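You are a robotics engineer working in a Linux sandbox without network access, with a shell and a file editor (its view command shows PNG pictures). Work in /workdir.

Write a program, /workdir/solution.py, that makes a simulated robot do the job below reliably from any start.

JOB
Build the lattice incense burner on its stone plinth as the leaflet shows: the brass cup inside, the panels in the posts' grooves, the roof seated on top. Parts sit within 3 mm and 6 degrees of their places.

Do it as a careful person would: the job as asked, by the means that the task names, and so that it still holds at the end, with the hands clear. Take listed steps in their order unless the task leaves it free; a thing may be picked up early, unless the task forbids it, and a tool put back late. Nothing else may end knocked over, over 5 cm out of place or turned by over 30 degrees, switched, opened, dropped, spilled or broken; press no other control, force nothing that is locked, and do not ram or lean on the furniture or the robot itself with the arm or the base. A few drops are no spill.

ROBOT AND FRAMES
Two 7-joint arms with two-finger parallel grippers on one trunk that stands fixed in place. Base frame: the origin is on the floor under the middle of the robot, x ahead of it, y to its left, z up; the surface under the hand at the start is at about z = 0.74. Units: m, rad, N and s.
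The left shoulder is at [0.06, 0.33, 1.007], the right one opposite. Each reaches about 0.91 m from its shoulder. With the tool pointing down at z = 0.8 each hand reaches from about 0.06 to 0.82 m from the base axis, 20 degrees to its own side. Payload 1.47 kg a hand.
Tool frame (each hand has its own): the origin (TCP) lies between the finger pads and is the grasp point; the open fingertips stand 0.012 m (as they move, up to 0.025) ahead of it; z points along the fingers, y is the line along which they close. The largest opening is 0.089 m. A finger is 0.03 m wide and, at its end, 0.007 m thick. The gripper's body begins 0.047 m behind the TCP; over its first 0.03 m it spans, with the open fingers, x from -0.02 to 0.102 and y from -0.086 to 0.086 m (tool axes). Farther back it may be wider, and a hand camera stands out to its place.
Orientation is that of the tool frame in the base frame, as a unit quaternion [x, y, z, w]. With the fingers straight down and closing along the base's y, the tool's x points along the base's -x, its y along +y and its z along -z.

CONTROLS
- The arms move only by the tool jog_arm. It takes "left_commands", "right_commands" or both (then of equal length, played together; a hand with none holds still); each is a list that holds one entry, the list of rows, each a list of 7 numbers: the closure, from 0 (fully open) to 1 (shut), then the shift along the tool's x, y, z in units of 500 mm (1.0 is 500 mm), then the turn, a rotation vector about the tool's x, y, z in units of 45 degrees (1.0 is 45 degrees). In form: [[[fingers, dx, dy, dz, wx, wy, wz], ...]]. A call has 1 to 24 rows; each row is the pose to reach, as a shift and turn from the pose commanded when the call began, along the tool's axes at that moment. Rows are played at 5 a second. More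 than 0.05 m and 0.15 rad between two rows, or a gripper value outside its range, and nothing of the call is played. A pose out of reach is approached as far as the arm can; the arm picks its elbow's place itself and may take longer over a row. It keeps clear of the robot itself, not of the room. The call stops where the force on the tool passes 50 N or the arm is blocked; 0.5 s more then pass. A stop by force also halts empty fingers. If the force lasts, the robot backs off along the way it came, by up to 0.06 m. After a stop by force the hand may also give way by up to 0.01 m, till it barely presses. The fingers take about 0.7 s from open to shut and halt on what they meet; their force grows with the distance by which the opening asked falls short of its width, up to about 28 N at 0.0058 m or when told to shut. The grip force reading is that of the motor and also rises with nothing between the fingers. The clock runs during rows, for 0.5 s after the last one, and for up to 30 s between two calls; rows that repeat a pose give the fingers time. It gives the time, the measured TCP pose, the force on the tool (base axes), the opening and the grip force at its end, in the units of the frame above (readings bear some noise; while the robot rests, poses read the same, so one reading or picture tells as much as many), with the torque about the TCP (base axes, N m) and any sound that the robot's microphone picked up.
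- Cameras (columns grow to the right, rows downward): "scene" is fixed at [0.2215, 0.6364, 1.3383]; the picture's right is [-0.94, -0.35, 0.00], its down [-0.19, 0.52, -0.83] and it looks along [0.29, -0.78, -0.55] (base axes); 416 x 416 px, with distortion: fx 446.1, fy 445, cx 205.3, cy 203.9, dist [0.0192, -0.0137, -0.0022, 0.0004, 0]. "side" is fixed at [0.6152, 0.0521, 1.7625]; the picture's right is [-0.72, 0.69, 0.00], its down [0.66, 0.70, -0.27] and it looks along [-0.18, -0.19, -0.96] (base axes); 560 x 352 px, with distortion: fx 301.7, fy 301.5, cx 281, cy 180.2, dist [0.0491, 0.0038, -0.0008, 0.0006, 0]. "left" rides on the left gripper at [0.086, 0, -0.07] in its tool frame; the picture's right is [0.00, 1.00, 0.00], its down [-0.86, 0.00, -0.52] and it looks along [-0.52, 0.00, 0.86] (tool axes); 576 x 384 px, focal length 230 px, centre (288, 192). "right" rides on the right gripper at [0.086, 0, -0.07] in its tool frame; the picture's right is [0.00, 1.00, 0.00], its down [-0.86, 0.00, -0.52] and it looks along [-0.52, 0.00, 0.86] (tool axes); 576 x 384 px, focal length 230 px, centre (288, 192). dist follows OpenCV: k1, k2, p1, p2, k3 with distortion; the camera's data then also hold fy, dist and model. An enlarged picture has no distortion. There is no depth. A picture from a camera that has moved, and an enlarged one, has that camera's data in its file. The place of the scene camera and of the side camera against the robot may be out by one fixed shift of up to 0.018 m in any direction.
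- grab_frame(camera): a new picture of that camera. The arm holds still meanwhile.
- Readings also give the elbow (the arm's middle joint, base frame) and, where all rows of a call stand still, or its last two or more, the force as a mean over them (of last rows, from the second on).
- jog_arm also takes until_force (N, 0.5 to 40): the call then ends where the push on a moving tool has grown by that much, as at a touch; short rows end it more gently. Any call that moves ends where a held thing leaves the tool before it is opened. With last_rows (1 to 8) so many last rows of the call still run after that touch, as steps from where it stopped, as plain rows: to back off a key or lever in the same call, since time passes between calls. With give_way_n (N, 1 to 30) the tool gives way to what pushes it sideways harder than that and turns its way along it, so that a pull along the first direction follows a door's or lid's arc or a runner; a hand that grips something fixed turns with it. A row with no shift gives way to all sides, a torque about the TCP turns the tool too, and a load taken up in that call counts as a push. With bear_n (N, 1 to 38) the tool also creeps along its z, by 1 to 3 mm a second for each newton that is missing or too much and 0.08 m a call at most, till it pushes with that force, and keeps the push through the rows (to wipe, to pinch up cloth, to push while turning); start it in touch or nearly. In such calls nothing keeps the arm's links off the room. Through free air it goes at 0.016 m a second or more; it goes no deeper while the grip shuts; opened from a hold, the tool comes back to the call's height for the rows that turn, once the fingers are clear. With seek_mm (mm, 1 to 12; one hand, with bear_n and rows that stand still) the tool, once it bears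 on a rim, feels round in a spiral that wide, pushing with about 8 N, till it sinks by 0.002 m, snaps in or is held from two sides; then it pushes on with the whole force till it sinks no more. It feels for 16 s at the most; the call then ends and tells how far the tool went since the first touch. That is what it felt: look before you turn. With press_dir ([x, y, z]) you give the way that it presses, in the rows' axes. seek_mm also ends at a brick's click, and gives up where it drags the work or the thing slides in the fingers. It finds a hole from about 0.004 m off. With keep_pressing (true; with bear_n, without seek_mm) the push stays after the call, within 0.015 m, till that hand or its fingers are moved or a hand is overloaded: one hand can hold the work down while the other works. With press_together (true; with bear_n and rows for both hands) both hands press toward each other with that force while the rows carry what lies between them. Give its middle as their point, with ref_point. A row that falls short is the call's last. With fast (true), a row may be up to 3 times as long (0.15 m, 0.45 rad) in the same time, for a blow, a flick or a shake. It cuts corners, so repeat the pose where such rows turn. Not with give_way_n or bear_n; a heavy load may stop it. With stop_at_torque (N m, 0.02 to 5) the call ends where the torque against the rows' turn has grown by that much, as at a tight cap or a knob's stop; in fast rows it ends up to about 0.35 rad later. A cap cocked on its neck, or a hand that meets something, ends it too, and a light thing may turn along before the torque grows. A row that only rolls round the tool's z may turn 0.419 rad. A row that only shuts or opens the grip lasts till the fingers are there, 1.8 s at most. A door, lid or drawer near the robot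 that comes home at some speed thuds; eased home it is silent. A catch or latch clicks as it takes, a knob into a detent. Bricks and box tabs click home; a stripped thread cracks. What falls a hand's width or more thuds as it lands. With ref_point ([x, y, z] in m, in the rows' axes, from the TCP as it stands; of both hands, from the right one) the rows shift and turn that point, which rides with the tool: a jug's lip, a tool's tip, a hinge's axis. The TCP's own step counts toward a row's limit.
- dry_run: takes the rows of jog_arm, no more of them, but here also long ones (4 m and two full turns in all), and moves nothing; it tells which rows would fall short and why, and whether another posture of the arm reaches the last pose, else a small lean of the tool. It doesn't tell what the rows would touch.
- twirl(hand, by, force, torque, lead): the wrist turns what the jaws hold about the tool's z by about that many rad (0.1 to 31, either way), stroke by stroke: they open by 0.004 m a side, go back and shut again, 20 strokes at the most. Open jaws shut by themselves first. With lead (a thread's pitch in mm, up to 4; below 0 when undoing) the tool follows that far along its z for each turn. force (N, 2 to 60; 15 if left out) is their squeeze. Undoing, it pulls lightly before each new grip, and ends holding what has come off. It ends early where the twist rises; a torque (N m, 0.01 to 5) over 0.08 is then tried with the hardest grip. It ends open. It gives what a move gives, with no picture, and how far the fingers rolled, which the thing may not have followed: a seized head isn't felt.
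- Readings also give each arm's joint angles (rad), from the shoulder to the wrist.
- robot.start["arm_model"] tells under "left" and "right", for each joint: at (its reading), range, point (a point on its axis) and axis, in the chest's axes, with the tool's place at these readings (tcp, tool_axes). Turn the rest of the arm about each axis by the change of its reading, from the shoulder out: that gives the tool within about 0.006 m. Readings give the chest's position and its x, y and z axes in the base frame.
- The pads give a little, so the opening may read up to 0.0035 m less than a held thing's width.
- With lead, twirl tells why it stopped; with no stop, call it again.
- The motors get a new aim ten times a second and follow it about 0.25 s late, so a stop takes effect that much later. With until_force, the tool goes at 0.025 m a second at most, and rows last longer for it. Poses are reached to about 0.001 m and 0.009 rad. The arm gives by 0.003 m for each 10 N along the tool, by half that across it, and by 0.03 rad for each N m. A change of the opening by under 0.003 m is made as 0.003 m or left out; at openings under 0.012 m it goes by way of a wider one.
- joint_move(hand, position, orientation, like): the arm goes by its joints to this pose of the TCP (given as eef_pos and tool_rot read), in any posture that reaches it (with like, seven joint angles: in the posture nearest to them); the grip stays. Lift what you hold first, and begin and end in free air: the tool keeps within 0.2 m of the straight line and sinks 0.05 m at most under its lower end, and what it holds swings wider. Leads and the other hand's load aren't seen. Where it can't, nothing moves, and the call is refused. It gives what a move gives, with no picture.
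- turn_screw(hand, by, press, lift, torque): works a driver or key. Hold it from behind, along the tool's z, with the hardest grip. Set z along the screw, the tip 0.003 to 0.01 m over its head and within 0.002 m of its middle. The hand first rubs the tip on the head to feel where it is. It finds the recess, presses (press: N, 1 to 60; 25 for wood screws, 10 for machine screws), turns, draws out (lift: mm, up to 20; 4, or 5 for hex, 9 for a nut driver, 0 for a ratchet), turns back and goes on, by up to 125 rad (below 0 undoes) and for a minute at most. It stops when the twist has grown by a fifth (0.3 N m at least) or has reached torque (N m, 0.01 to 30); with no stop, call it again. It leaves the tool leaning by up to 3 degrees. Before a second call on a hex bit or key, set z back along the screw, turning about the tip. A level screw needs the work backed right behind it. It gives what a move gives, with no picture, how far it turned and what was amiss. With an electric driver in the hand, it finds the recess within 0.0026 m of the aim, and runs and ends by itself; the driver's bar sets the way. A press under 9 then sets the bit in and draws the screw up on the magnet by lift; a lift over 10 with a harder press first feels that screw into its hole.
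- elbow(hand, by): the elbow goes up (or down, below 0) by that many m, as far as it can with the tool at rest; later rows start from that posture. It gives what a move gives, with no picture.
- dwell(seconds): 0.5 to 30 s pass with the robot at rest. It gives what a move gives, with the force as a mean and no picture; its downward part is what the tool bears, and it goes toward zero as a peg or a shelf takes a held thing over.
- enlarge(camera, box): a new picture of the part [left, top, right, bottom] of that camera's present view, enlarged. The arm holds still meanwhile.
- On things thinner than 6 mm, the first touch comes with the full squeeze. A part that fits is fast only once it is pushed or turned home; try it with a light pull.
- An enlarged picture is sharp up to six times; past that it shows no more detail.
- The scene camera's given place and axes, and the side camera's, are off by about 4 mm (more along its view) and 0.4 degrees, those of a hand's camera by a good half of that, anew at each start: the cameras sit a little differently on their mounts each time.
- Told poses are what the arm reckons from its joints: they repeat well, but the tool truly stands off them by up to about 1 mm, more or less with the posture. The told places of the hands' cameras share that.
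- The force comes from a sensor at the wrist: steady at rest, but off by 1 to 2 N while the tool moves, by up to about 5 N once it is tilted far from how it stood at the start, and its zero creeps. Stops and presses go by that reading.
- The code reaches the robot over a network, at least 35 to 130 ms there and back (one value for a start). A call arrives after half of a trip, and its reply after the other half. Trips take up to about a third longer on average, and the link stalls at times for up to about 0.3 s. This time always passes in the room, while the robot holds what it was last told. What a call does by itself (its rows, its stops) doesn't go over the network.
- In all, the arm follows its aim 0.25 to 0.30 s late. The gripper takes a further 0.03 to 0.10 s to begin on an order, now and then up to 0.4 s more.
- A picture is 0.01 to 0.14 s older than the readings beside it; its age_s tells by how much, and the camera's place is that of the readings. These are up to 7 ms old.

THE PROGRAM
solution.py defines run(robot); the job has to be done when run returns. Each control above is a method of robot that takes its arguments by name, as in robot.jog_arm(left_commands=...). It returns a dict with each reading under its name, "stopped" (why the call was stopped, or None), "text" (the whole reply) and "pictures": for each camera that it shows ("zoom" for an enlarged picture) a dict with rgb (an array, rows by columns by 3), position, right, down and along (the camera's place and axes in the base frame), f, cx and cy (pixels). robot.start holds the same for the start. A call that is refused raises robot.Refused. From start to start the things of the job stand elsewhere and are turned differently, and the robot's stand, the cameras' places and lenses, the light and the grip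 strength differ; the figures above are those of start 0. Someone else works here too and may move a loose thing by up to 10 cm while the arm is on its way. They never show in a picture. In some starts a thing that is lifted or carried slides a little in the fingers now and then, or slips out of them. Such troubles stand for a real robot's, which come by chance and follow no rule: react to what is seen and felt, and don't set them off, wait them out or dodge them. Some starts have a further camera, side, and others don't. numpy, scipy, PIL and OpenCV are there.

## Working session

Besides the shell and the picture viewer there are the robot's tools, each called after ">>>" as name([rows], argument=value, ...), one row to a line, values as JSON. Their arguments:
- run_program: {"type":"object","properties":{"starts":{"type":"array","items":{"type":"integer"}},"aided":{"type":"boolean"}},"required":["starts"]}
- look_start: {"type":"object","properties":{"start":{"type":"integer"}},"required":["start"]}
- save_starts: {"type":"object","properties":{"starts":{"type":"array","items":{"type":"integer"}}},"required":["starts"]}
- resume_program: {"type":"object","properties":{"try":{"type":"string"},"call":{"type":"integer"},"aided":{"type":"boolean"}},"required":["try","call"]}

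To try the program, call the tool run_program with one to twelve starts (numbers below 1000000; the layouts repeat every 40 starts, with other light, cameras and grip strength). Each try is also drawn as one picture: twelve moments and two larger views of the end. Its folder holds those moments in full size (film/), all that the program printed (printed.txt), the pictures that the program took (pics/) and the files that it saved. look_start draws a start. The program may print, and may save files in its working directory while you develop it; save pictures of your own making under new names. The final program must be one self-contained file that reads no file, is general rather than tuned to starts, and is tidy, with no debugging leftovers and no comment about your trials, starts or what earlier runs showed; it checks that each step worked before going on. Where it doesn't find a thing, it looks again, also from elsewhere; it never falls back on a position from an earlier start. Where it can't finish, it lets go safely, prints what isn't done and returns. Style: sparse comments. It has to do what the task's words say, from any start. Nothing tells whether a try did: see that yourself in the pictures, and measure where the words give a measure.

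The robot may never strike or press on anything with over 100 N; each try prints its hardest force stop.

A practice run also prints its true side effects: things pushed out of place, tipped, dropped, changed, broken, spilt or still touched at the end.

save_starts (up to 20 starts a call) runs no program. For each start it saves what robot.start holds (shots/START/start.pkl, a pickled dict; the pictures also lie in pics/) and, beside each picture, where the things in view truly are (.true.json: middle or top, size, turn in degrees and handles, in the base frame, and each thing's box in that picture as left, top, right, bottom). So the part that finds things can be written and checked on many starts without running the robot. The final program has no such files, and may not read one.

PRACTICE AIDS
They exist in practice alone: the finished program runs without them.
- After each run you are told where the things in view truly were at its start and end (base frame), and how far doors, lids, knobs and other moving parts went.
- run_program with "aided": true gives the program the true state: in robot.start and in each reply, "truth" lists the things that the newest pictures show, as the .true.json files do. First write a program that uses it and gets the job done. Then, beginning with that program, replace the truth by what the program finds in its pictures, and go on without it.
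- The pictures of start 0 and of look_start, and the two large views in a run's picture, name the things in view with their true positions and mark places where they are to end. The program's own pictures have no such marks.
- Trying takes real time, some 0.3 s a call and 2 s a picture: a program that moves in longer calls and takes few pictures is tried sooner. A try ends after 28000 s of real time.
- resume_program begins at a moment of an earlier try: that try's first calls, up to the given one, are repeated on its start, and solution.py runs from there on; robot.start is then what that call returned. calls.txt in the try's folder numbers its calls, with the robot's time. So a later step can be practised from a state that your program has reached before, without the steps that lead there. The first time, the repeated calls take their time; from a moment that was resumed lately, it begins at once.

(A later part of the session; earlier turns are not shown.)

```bash
cd /workdir; ls; ls dev src; wc -l src/*.py dev/dbg.py; cat dev/build.sh; cat src/1_geometry.py
```

```text
dev
pics
runs
shots
solution.py
src
start0
tools_list.py
dev:
a4.py
base.py
build.sh
c1.py
c2.py
c3.py
c4.py
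c5.py
c6.py
c7.py
c8.py
c9.py
cal.pkl
dbg.py
dev.py
e1.py
e2.py
e3.py
e4.py
e5.py
e6.py
e7.py
eh.py
fing.pkl
fing2.pkl
h1.py
k1.py
layouts.py
lib.py
mont.py
moved.py
show.py
sum.py
t1.py
t2.py
t3.py
t4.py
t5.py
vis0.py

src:
1_geometry.py
2_vision.py
3_arm.py
4_task.py
  175 src/1_geometry.py
  175 src/2_vision.py
  171 src/3_arm.py
  463 src/4_task.py
   86 dev/dbg.py
 1070 total
#!/bin/sh
cd /workdir
if [ "$1" = final ]; then cat src/*.py > solution.py; else cat src/*.py dev/dbg.py > solution.py; fi
python -c "import ast;ast.parse(open('solution.py').read())"
"""Builds the lattice incense burner: cup, four posts, four panels, roof.

Parts are found by matching their edges in the hand cameras' pictures. A held part and the place
it goes to are measured in the same picture, and every part is lowered by touch and then checked.
"""
import itertools

import cv2
import numpy as np
from numpy.linalg import inv, norm
from scipy import fft
from scipy.spatial.transform import Rotation

PI = np.pi
MM = 1e-3
UP = np.array([0.0, 0.0, 1.0])
TABLE = 0.74


# ---------------------------------------------------------------- geometry

def pose(p=(0, 0, 0), turn=(0, 0, 0)):
    """4x4 pose(s) from a position and a rotation vector."""
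    R = Rotation.from_rotvec(turn).as_matrix()
    T = np.zeros(R.shape[:-2] + (4, 4))
    T[..., :3, :3], T[..., :3, 3], T[..., 3, 3] = R, p, 1
    return T


def upright(p, yaw=0.0):
    return pose(p, (0, 0, yaw))


def apply(T, P):
    return np.asarray(P) @ np.swapaxes(T[..., :3, :3], -1, -2) + (T[:3, 3] if T.ndim == 2 else T[:, None, :3, 3])


def raised(T, dz):
    return pose(UP * dz) @ T


def turn_of(T):
    return Rotation.from_matrix(T[:3, :3]).as_rotvec()


def yaw_of(T):
    return np.arctan2(T[1, 0], T[0, 0])


def lean_of(T):
    return np.arccos(np.clip(T[2, 2], -1, 1))


def wrap(angle, period=2 * PI):
    return (angle + period / 2) % period - period / 2


class Shape:
    """Points along the edges of a rigid thing, their directions, and boxes that fill it."""

    def __init__(self, points=(), tangents=(), frames=(), halves=()):
        self.points = np.reshape(points, (-1, 3))
        self.tangents = np.reshape(tangents, (-1, 3))
        self.frames = np.reshape(frames, (-1, 4, 4))
        self.halves = np.reshape(halves, (-1, 3))

    def __add__(self, other):
        return Shape(*(np.concatenate(pair) for pair in zip(vars(self).values(), vars(other).values())))

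    def at(self, T):
        return Shape(apply(T, self.points), self.tangents @ T[:3, :3].T, T @ self.frames, self.halves)

    def solid(self):
        return Shape(frames=self.frames, halves=self.halves)

    def hides(self, points, eye):
        back = inv(self.frames)
        start = apply(back, [eye])
        ray = apply(back, points) - start
        ray[np.abs(ray) < 1e-9] = 1e-9
        half = self.halves[:, None] - 0.15 * MM
        a, b = (-half - start) / ray, (half - start) / ray
        enter, leave = np.minimum(a, b).max(2), np.maximum(a, b).min(2)
        return ((enter < leave) & (enter < 1) & (leave > 0)).any(0)

    def distance(self, points):
        outside = np.abs(apply(inv(self.frames), points)) - self.halves[:, None]
        return norm(np.maximum(outside, 0), axis=2).min(initial=1.0)


def join(shapes):
    return sum(shapes, Shape())


def line(a, b, gap=2.0, trim=1.0):
    a, b = np.array(a, float), np.array(b, float)
    length = norm(b - a)
    count = max(1, int(length / gap))
    along = trim + (np.arange(count) + 0.5) / count * (length - 2 * trim)
    return Shape((a + np.outer(along, (b - a) / length)) * MM, np.tile((b - a) / length, (count, 1)))


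def outline(corners, z, gap=2.0):
    return join(line((*a, z), (*b, z), gap) for a, b in zip(corners, [*corners[1:], corners[0]]))


def rectangle(hx, hy, x=0, y=0):
    return [(x + hx, y + hy), (x - hx, y + hy), (x - hx, y - hy), (x + hx, y - hy)]


def circle(radius, z, count=48):
    a = np.arange(count) * 2 * PI / count
    return Shape(np.c_[radius * np.cos(a), radius * np.sin(a), np.full(count, z)] * MM, np.c_[-np.sin(a), np.cos(a), 0 * a])


def box(xs, ys, zs):
    spans = np.array([xs, ys, zs]) * MM
    return Shape(frames=pose(spans.mean(1)), halves=np.ptp(spans, axis=1) / 2)


def block(hx, hy, z0, z1):
    return box((-hx, hx), (-hy, hy), (z0, z1))


def prism(corners, height, gap):
    uprights = join(line((*c, 0), (*c, height), 4) for c in corners if np.abs(c).max() == np.abs(corners).max())
    return outline(corners, height, gap) + outline(corners, 0, gap) + uprights


# Sizes in mm; each origin is the middle of the underside. A post's grooves face its +x and +y.
POST = block(10, 10, 0, 102) + prism([(10, 10), (3, 10), (3, 5), (-3, 5), (-3, 10), (-10, 10), (-10, -10),
                                      (10, -10), (10, -3), (5, -3), (5, 3), (10, 3)], 102, 1.0)
PANEL = (block(36.5, 2.5, 0, 83) + prism(rectangle(36.5, 2.5), 83, 2.5)
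         + join(line((x, -2.5, z), (x, 2.5, z), 0.6) for x in (-36.5, 36.5) for z in (0, 83)))
CUP = (circle(20, 24) + circle(18.4, 24) + circle(20, 0, 24)
       + join(block(19, 5, 0, 23).at(upright((0, 0, 0), k * PI / 6)) for k in range(6)))
ROOF = (join(outline(rectangle(h, h), z, 4) + block(h, h, 0, z) for h, z in ((62, 13), (44, 20), (26, 27)))
        + outline(rectangle(62, 62), 0, 6) + block(12, 12, 27, 59))
CORNERS = [(1, 1), (1, -1), (-1, -1), (-1, 1)]
PLINTH = (block(64, 64, 0, 27) + outline(rectangle(64, 64), 27.5, 5) + circle(21.5, 27.5, 24)
          + join(outline(rectangle(10.5, 10.5, 42 * i, 42 * j), 27) for i, j in CORNERS))
POST_HOLDER = block(125, 22, 0, 20) + outline(rectangle(125, 22), 20, 5)
PANEL_HOLDER = block(88, 47, 0, 26) + outline(rectangle(88, 47), 26, 5)
POST_SLOTS = [upright((x * MM, 0, 6 * MM)) for x in (-97.5, -32.5, 32.5, 97.5)]
PANEL_SLOTS = [upright((x * MM, 0, 6 * MM), PI / 2) for x in (-66, -22, 22, 66)]

# Where the parts belong, in the plinth's frame.
CUP_SEAT = upright((0, 0, 22 * MM))
POST_SEATS = [upright(np.array([42 * i, 42 * j, 10]) * MM, np.arctan2(-j, -i) - PI / 4) for i, j in CORNERS]
PANEL_SEATS = [upright((0, 0, 0), -k * PI / 2) @ upright((42 * MM, 0, 28 * MM), PI / 2) for k in range(4)]
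ROOF_SEAT = upright((0, 0, 106 * MM))

# The hand, in its tool frame.
CAMERA = pose((0.0856, 0, -0.07), (0, -0.5438, 0)) @ upright((0, 0, 0), PI / 2)
OPEN = 0.0888
FINGER_EDGES = [join(line((x0, s * y0, z0), (x1, s * y1, z1), 0.9, 0) for x0, y0, z0, x1, y1, z1 in (
    (-10, 44.4, 10.65, 10, 44.4, 10.71), (-13.35, 44.12, -12, -13.35, 44.12, 7),
    (18.09, 50.22, -3, 18.09, 50.2, 8), (9.03, 57.99, -20, 9.03, 57.93, -9))) for s in (-1, 1)]


def fingertip(opening):
    """How far the fingertips stand ahead of the TCP."""
    return np.sqrt(0.057 ** 2 - (opening / 2 - 0.006) ** 2) - 0.031


def hand(opening):
    w, tip = opening / 2 / MM, fingertip(opening) / MM
    fingers = join(box((-15, 15), (s * w, s * (w + 8)), (tip - 40, tip))
                   + box((-14, 14), (s * w, s * (w + 15)), (tip - 45, tip - 8))
                   + box((-18, 18), (s * (w + 2), s * (w + 24)), (-47, tip - 42))
                   + box((-18, 18), (s * min(w + 2, 12), s * (w + 36)), (-47, -32)) for s in (-1, 1))
    return fingers + box((-22, 31), (-86, 86), (-120, -47))


HOUSING = box((31, 104), (-86, 86), (-120, -47)) + box((-55, 110), (-90, 90), (-250, -77))
```

```bash
cd /workdir; cat src/2_vision.py
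```

```text
# ---------------------------------------------------------------- vision

def ridges(image):
    """Edge field: its angle is twice that of the edge's normal, its length goes to 1 with contrast."""
    log = np.log(image + 25)
    gradient = cv2.Sobel(log, -1, 1, 0, scale=1 / 8) + 1j * cv2.Sobel(log, -1, 0, 1, scale=1 / 8)
    doubled = (gradient ** 2).sum(2)
    return (doubled / (np.abs(doubled) + 0.06 ** 2)).astype(np.complex64)


def sample(image, uv):
    uv = uv.astype(np.float32)
    return cv2.remap(image, uv[..., 0], uv[..., 1], cv2.INTER_LINEAR, borderMode=cv2.BORDER_REPLICATE)


class View:
    def __init__(self, picture, mount, opening):
        told = pose(picture['position'])
        told[:3, :3] = Rotation.from_matrix(np.array([picture[k] for k in ('right', 'down', 'along')]).T).as_matrix()
        self.tool = told @ inv(CAMERA)
        self.camera = told @ mount
        self.hand = hand(opening).at(self.tool)
        self.f, self.centre = picture['f'], np.array([picture['cx'], picture['cy']]) - 0.5
        self.image = cv2.GaussianBlur(picture['rgb'].astype(np.float32), (0, 0), 0.7)
        self.size = np.array(self.image.shape[1::-1])

    def project(self, points):
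        local = apply(inv(self.camera), points)
        return self.centre + self.f * local[..., :2] / np.maximum(local[..., 2:], 0.01)

    def directions(self, points, tangents):
        uv = self.project(points)
        step = self.project(points + 0.1 * MM * tangents) - uv
        return uv, step / (norm(step, axis=-1, keepdims=True) + 1e-12)

    def pixel(self, points):
        """Metres per pixel at these points."""
        return np.median(np.abs(apply(inv(self.camera), points)[:, 2])) / self.f

    def sees(self, points, solids=Shape()):
        uv = self.project(points)
        seen = ((uv > 4) & (uv < self.size - 5)).all(1)
        seen[seen] = ~(self.hand + solids).hides(points[seen], self.camera[:3, 3])
        return seen

    def edges(self, points, tangents, reach):
        """The strongest edge within reach pixels of each point: place, normal and weight."""
        uv, along = self.directions(points, tangents)
        normal = along[:, ::-1] * [1, -1]
        steps = np.arange(-reach - 1, reach + 1.01, 0.5)
        profile = np.mean([sample(self.image, (uv + k * along)[:, None] + steps[:, None] * normal[:, None])
                           for k in (-1.5, 0, 1.5)], axis=0)
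        slope, steps = norm(profile[:, 2:] - profile[:, :-2], axis=2), steps[1:-1]
        peak = np.clip(slope.argmax(1), 1, len(steps) - 2)
        a, b, c = (slope[np.arange(len(uv)), peak + k] for k in (-1, 0, 1))
        found = (b >= a) & (b >= c)
        offset = steps[peak] + found * 0.25 * (a - c) / np.minimum(a - 2 * b + c, -1e-6)
        return uv + offset[:, None] * normal, normal, found * b ** 2 / (b ** 2 + 25)


def visible(views, shape, T, solids):
    placed = shape.at(T)
    masks = [(view, view.sees(placed.points, placed + solids)) for view in views]
    return [(view, shape.points[seen], shape.tangents[seen]) for view, seen in masks if seen.sum() > 5]


def scores(views, shape, T, solids, candidates, pixel, most=400):
    """How well the edges that are in sight at T match the pictures at each candidate pose, -1 to 1."""
    total, count = np.zeros(len(candidates)), 0
    for view, points, tangents in visible(views, shape, T, solids):
        scale = min(1.0, view.pixel(apply(T, points)) / pixel)
        field = ridges(cv2.resize(view.image, None, fx=scale, fy=scale, interpolation=cv2.INTER_AREA))
        field = np.dstack([field.real, field.imag])
        stride = 1 + len(points) // most
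        for k in range(0, len(candidates), 2000):
            some = candidates[k:k + 2000]
            uv, along = view.directions(apply(some, points[::stride]), tangents[::stride] @ some[:, :3, :3].swapaxes(1, 2))
            e, (u, v) = sample(field, (uv + 0.5) * scale - 0.5), np.moveaxis(along, 2, 0)
            total[k:k + 2000] -= (e[..., 0] * (u * u - v * v) + e[..., 1] * 2 * u * v).mean(1) * len(points)
        count += len(points)
    return total / max(count, 25)


def search(views, shape, T, spans, solids=Shape(), frame=None, step=1.5 * MM):
    """The best pose on a grid round T; spans are three shifts and three turns in frame's axes."""
    frame = T if frame is None else frame
    offsets = apply(inv(frame) @ T, shape.points)
    levers = [1, 1, 1] + [np.percentile(norm(np.delete(offsets, k, 1), axis=1), 80) for k in range(3)]
    axes = [np.linspace(-s, s, 1 + 2 * int(np.ceil(s * lever / step))) for s, lever in zip(spans, levers)]
    grid = np.stack(np.meshgrid(*axes), -1).reshape(-1, 6)
    candidates = frame @ pose(grid[:, :3], grid[:, 3:]) @ inv(frame) @ T
    return candidates[scores(views, shape, T, solids, candidates, step * 0.6, 120).argmax()]


def solve(residuals, weights, x, sigmas):
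    """Robust least squares with a prior round zero; residuals are in units of their noise."""
    for _ in range(4):
        r = residuals(x)
        J = np.array([(residuals(x + 1e-6 * e) - r) / 1e-6 for e in np.eye(len(x))]).T
        w = weights / (1 + r ** 2)
        x = x - np.linalg.solve(J.T @ (J * w[:, None]) + np.diag(sigmas ** -2), J.T @ (w * r) + x / sigmas ** 2)
    return x


def fit(views, shape, T, sigmas, solids=Shape(), frame=None):
    """Refines T on the edges; sigmas say how far it may be off. Returns the pose and how well it matches."""
    frame = T if frame is None else frame
    sigmas, x = np.array(sigmas) + 1e-5, np.zeros(6)

    def moved(x):
        return frame @ pose(x[:3], x[3:]) @ inv(frame) @ T

    for reach in (1.8 * MM, 1.0 * MM, 0.6 * MM):
        now, found = moved(x), []
        for view, points, tangents in visible(views, shape, now, solids):
            pixel = view.pixel(apply(now, points))
            uv, normal, weight = view.edges(apply(now, points), tangents @ now[:3, :3].T, max(1.5, round(reach / pixel)))
            # Errors are shared along an edge, so a picture counts as a few points only.
            found.append((view, points, max(0.5, 0.35 * reach / pixel), uv, normal, weight * min(1, 24 / len(points))))
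        if not found:
            return T, 0.0

        def residuals(x):
            M = moved(x)
            return np.concatenate([((view.project(apply(M, points)) - uv) * normal).sum(1) / noise
                                   for view, points, noise, uv, normal, _ in found])

        x = solve(residuals, np.concatenate([f[-1] for f in found]), x, sigmas)
    return moved(x), scores(views, shape, moved(x), solids, moved(x)[None], 0.6 * MM)[0]


def sweep(views, shape, period, centre, radius, count=6):
    """Likely poses of a thing that stands on the table, from its level edges, best first."""
    cell, n = 1.5 * MM, 8 * int(radius / (6 * MM) + 1)
    corner = np.array(centre[:2]) - cell * (n - 2) / 2
    xy = corner + cell * (np.stack(np.meshgrid(np.arange(n), np.arange(n)), -1) - 0.5)
    level = (shape.tangents[:, 2] == 0) & (shape.points[:, 2] > 0.01) & ~shape.hides(shape.points, UP * 100)
    heights = np.round(shape.points[:, 2] / MM + 0.25)
    layers = []
    for z in np.unique(heights[level]):
        plane = np.dstack([xy, np.full((n, n), TABLE + z * MM)])
        total, weight = 0, 0
        for view in views:
            seen = view.sees(plane[4::8, 4::8].reshape(-1, 3)).reshape(n // 8, -1).astype(np.float32)
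            seen = cv2.resize(cv2.erode(seen, None), (n // 2, n // 2))
            field = ridges(sample(view.image, view.project(plane)))
            total, weight = total + seen * field.reshape(n // 2, 2, -1, 2).mean((1, 3)), weight + seen
        layers.append((level & (heights == z), fft.fft2(total / np.maximum(weight, min(2, len(views))))))
    yaws = np.arange(0, period, 3.5 * MM / norm(shape.points[:, :2], axis=1).max())
    best, best_yaw = np.full((n // 2, n // 2), -np.inf), np.zeros((n // 2, n // 2))
    for yaw in yaws:
        turned, spectrum = shape.at(upright((0, 0, 0), yaw)), 0
        for chosen, field in layers:
            kernel = np.zeros_like(field)
            u, v = np.round(turned.points[chosen, :2] / (2 * cell)).astype(int).T % (n // 2)
            np.add.at(kernel, (v, u), -(turned.tangents[chosen, :2] @ [1, 1j]) ** 2)
            spectrum = spectrum + field * fft.fft2(kernel).conj()
        score = fft.ifft2(spectrum).real
        best_yaw[score > best] = yaw
        best = np.maximum(best, score)
    poses = []
    for _ in range(count):
        v, u = np.unravel_index(best.argmax(), best.shape)
        poses.append(upright((*(corner + 2 * cell * np.array([u, v])), TABLE), best_yaw[v, u]))
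        best[max(v - 8, 0):v + 9, max(u - 8, 0):u + 9] = -np.inf
    return poses


def colour(views, points):
    """Mean colour at these points, scaled to a sum of one."""
    seen = [sample(view.image, view.project(points[view.sees(points)])[None])[0] for view in views if view.sees(points).any()]
    mean = np.concatenate(seen).mean(0) + 1 if seen else np.ones(3)
    return mean / mean.sum()
```

```bash
cd /workdir; cat src/3_arm.py
```

```text
# ---------------------------------------------------------------- arms

class Trouble(Exception):
    """A step did not work; the message says which."""


def pointing(p, heading, tilt):
    """Tool pose with the camera toward heading and the fingers tilted that way from straight down."""
    return upright(p, heading) @ pose(turn=(0, -tilt, 0)) @ np.diag([1.0, -1, -1, 1])


def heading_of(T):
    return np.arctan2(T[0, 1], -T[1, 1])


class Arm:
    STRETCH = 0.64
    TWIST = 2.5
    POSTURE = [-1.4, 0.5, 0.8, 1.9, -0.3, 1.2, -0.5]

    def __init__(self, robot, side):
        self.robot, self.side, self.sign = robot, side, 1 if side == 'left' else -1
        self.shoulder = np.array(robot.start['chest position']) + [0.06, 0.33 * self.sign, 0]
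        self.rest = pointing((0.48, 0.62 * self.sign, 1.08), 0, 0.3)
        self.mount, self.calibrated, self.closure = np.eye(4), False, 0.0
        self.read(robot.start)
        self.aim, self.settled = self.tool, 1

    def read(self, reply):
        self.tool = pose(reply[self.side + '_eef_pos'], Rotation.from_quat(reply[self.side + '_tool_rot']).as_rotvec())
        self.opening = reply[self.side + '_opening']
        self.joints = reply[self.side + '_joint angles']

    def bearing(self, p):
        return np.arctan2(*(p - self.shoulder)[1::-1])

    def twist(self, T):
        return wrap(heading_of(T) - self.bearing(T[:3, 3]))

    def stretch(self, T):
        """Distance from the shoulder to the wrist's middle."""
        d = T[:3, 3] - 0.247 * T[:3, 2] - self.shoulder
        along = d @ T[:3, 2]
        return np.hypot(along, norm(d - along * T[:3, 2]) - 0.076)

    def strain(self, T, lift=0.0):
        """How awkward it is to be at T and up to lift above it."""
        stretch = max(self.stretch(T), self.stretch(raised(T, lift)))
        if stretch > self.STRETCH or abs(self.twist(T)) > self.TWIST:
            return np.inf
        return 0.04 * self.twist(T) ** 2 + 0.5 * stretch + 4 * max(0, stretch - 0.6)

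    def within_reach(self, T):
        inward = upright((0, 0, 0), self.bearing(T[:3, 3]))[:3, 0] * -0.005
        for _ in range(40):
            if self.stretch(T) <= self.STRETCH:
                break
            T = pose(inward) @ T
        return T

    def over(self, point, distance, tilt=0.5, heading=None):
        """Tool pose that has the camera look at the point."""
        T = pointing(point, self.bearing(point) if heading is None else heading, tilt)
        return self.within_reach(T @ pose(-CAMERA[:3, 3] - distance * CAMERA[:3, 2]))

    def way(self, start, goal, step, twist=None):
        """Poses from start to goal; the hand turns the way that its last joint allows."""
        twist = self.twist(start) if twist is None else twist + wrap(self.twist(start) - twist)
        first, last = self.bearing(start[:3, 3]) + twist, self.bearing(goal[:3, 3]) + self.twist(goal)
        a, b = upright((0, 0, 0), -first) @ start, upright((0, 0, 0), -last) @ goal
        lean, shift = turn_of(b @ inv(a)), goal[:3, 3] - start[:3, 3]
        count = int(max(norm(shift) / step, (abs(last - first) + norm(lean)) / min(0.14, 5 * step))) + 1
        poses = [upright((0, 0, 0), first + s * (last - first)) @ pose(turn=s * lean) @ a for s in np.arange(1, count + 1) / count]
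        for k, T in enumerate(poses):
            T[:3, 3] = start[:3, 3] + (k + 1) / count * shift
        return poses

    def commands(self, poses):
        steps = inv(self.aim) @ np.array(poses)
        rows = [[self.closure, *(T[:3, 3] / 0.5).tolist(), *(turn_of(T) / (PI / 4)).tolist()] for T in steps]
        return {self.side + '_commands': [rows]}

    def can_follow(self, route):
        """Whether the joints, as they stand, let the tool pass through all these poses."""
        poses = []
        for a, b in zip([self.aim, *route], route):
            leg = self.way(a, b, 0.1, None if poses else self.sign * self.joints[6])
            poses += leg[::-1 - (len(leg) - 1) // (24 // len(route))][::-1]
        return 'short' not in self.robot.dry_run(**self.commands(poses))['text']

    def unwind(self):
        """Goes to the rest pose in the posture that leaves every joint room."""
        turn = Rotation.from_matrix(self.rest[:3, :3]).as_quat()
        self.read(self.robot.joint_move(hand=self.side, position=self.rest[:3, 3].tolist(), orientation=turn.tolist(), like=self.POSTURE))
        self.aim, self.settled = self.tool, 1

    def play(self, poses, **options):
        """Plays the poses as rows. Returns why it stopped early, or None."""
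        for k in range(0, len(poses), 24):
            reply = self.robot.jog_arm(**self.commands(poses[k:k + 24]), **options)
            self.read(reply)
            self.aim = poses[k:k + 24][-1]
            if reply['stopped']:
                self.aim, self.settled = self.tool, 1
                return reply['stopped']
        return None

    def move(self, goal, step=0.04, touch=None):
        """Moves in a line; with touch (N) it returns whether it met something."""
        poses = self.way(self.aim, goal, step, self.sign * self.joints[6])
        if touch:
            return bool(self.play(poses, until_force=touch))
        stopped = self.play(poses + poses[-1:])
        if stopped:
            raise Trouble(f'the {self.side} arm {stopped}')
        # Rows count from the commanded pose, which can't be read: it is averaged from the measured ones.
        error = inv(self.aim) @ self.tool
        if norm(error[:3, 3]) > 0.015:
            self.aim = self.tool
            raise Trouble(f'the {self.side} arm fell short')
        self.settled = 1 if norm(error[:3, 3]) > 3 * MM else min(self.settled + 1, 4)
        self.aim = self.aim @ pose(error[:3, 3] / self.settled, turn_of(error) / self.settled)
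        return False

    def grip(self, opening):
        closure = float(np.clip(1 - opening / OPEN, 0, 1))
        if closure != self.closure:
            self.closure = closure
            self.play([self.aim] * 3)

    def look(self, points=None, margin=0.012):
        """A picture, enlarged to the points and a margin round them."""
        if points is None:
            picture = self.robot.grab_frame(camera=self.side)['pictures'][self.side]
        else:
            local = apply(inv(self.tool @ CAMERA), points)
            depth = np.maximum(local[:, 2:], 0.02)
            low, high = (230 * (local[:, :2] - margin) / depth).min(0), (230 * (local[:, :2] + margin) / depth).max(0)
            size = np.array([3, 2]) * int(np.clip(((high - low) / [3, 2]).max(), 32, 190))
            corner = np.clip([288, 192] + (low + high - size) / 2, 0, [576, 384] - size).astype(int)
            picture = self.robot.enlarge(camera=self.side, box=[*corner.tolist(), *(corner + size).tolist()])['pictures']['zoom']
        view = View(picture, self.mount, self.opening)
        self.tool = view.tool
        return view

    def calibrate(self):
        """Finds how the camera truly sits, from the outlines of the open fingers."""
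        views = [self.look(apply(self.tool, [(0, 0.047 * s, 0)]), 0.02) for s in (-1, 1)]
        x = np.zeros(7)

        def offsets(view, edges, x):
            view.camera = CAMERA @ pose(x[:3], x[3:6])
            return view.project(edges.points)

        for reach in (50, 25, 10, 5, 3, 3):
            found = []
            for view, edges in zip(views, FINGER_EDGES):
                outward = offsets(view, edges, x) - view.project(np.array([(0.005, np.sign(edges.points[0, 1]) * 0.047, 0)]))
                uv, normal, weight = view.edges(edges.points, edges.tangents, reach)
                found.append((view, edges, uv, normal, np.sign((outward * normal).sum(1)), weight))

            def residuals(x):
                return np.concatenate([(((offsets(view, edges, x) - uv) * normal).sum(1) + x[6] * side) / (0.15 * reach)
                                       for view, edges, uv, normal, side, _ in found])

            x = solve(residuals, np.concatenate([f[-1] for f in found]), x, np.array([9 * MM] * 3 + [0.011] * 3 + [1.5]))
        self.calibrated = np.median(np.abs(residuals(x))) < 1.2
        if self.calibrated:
            self.mount = pose(x[:3], x[3:6])
```

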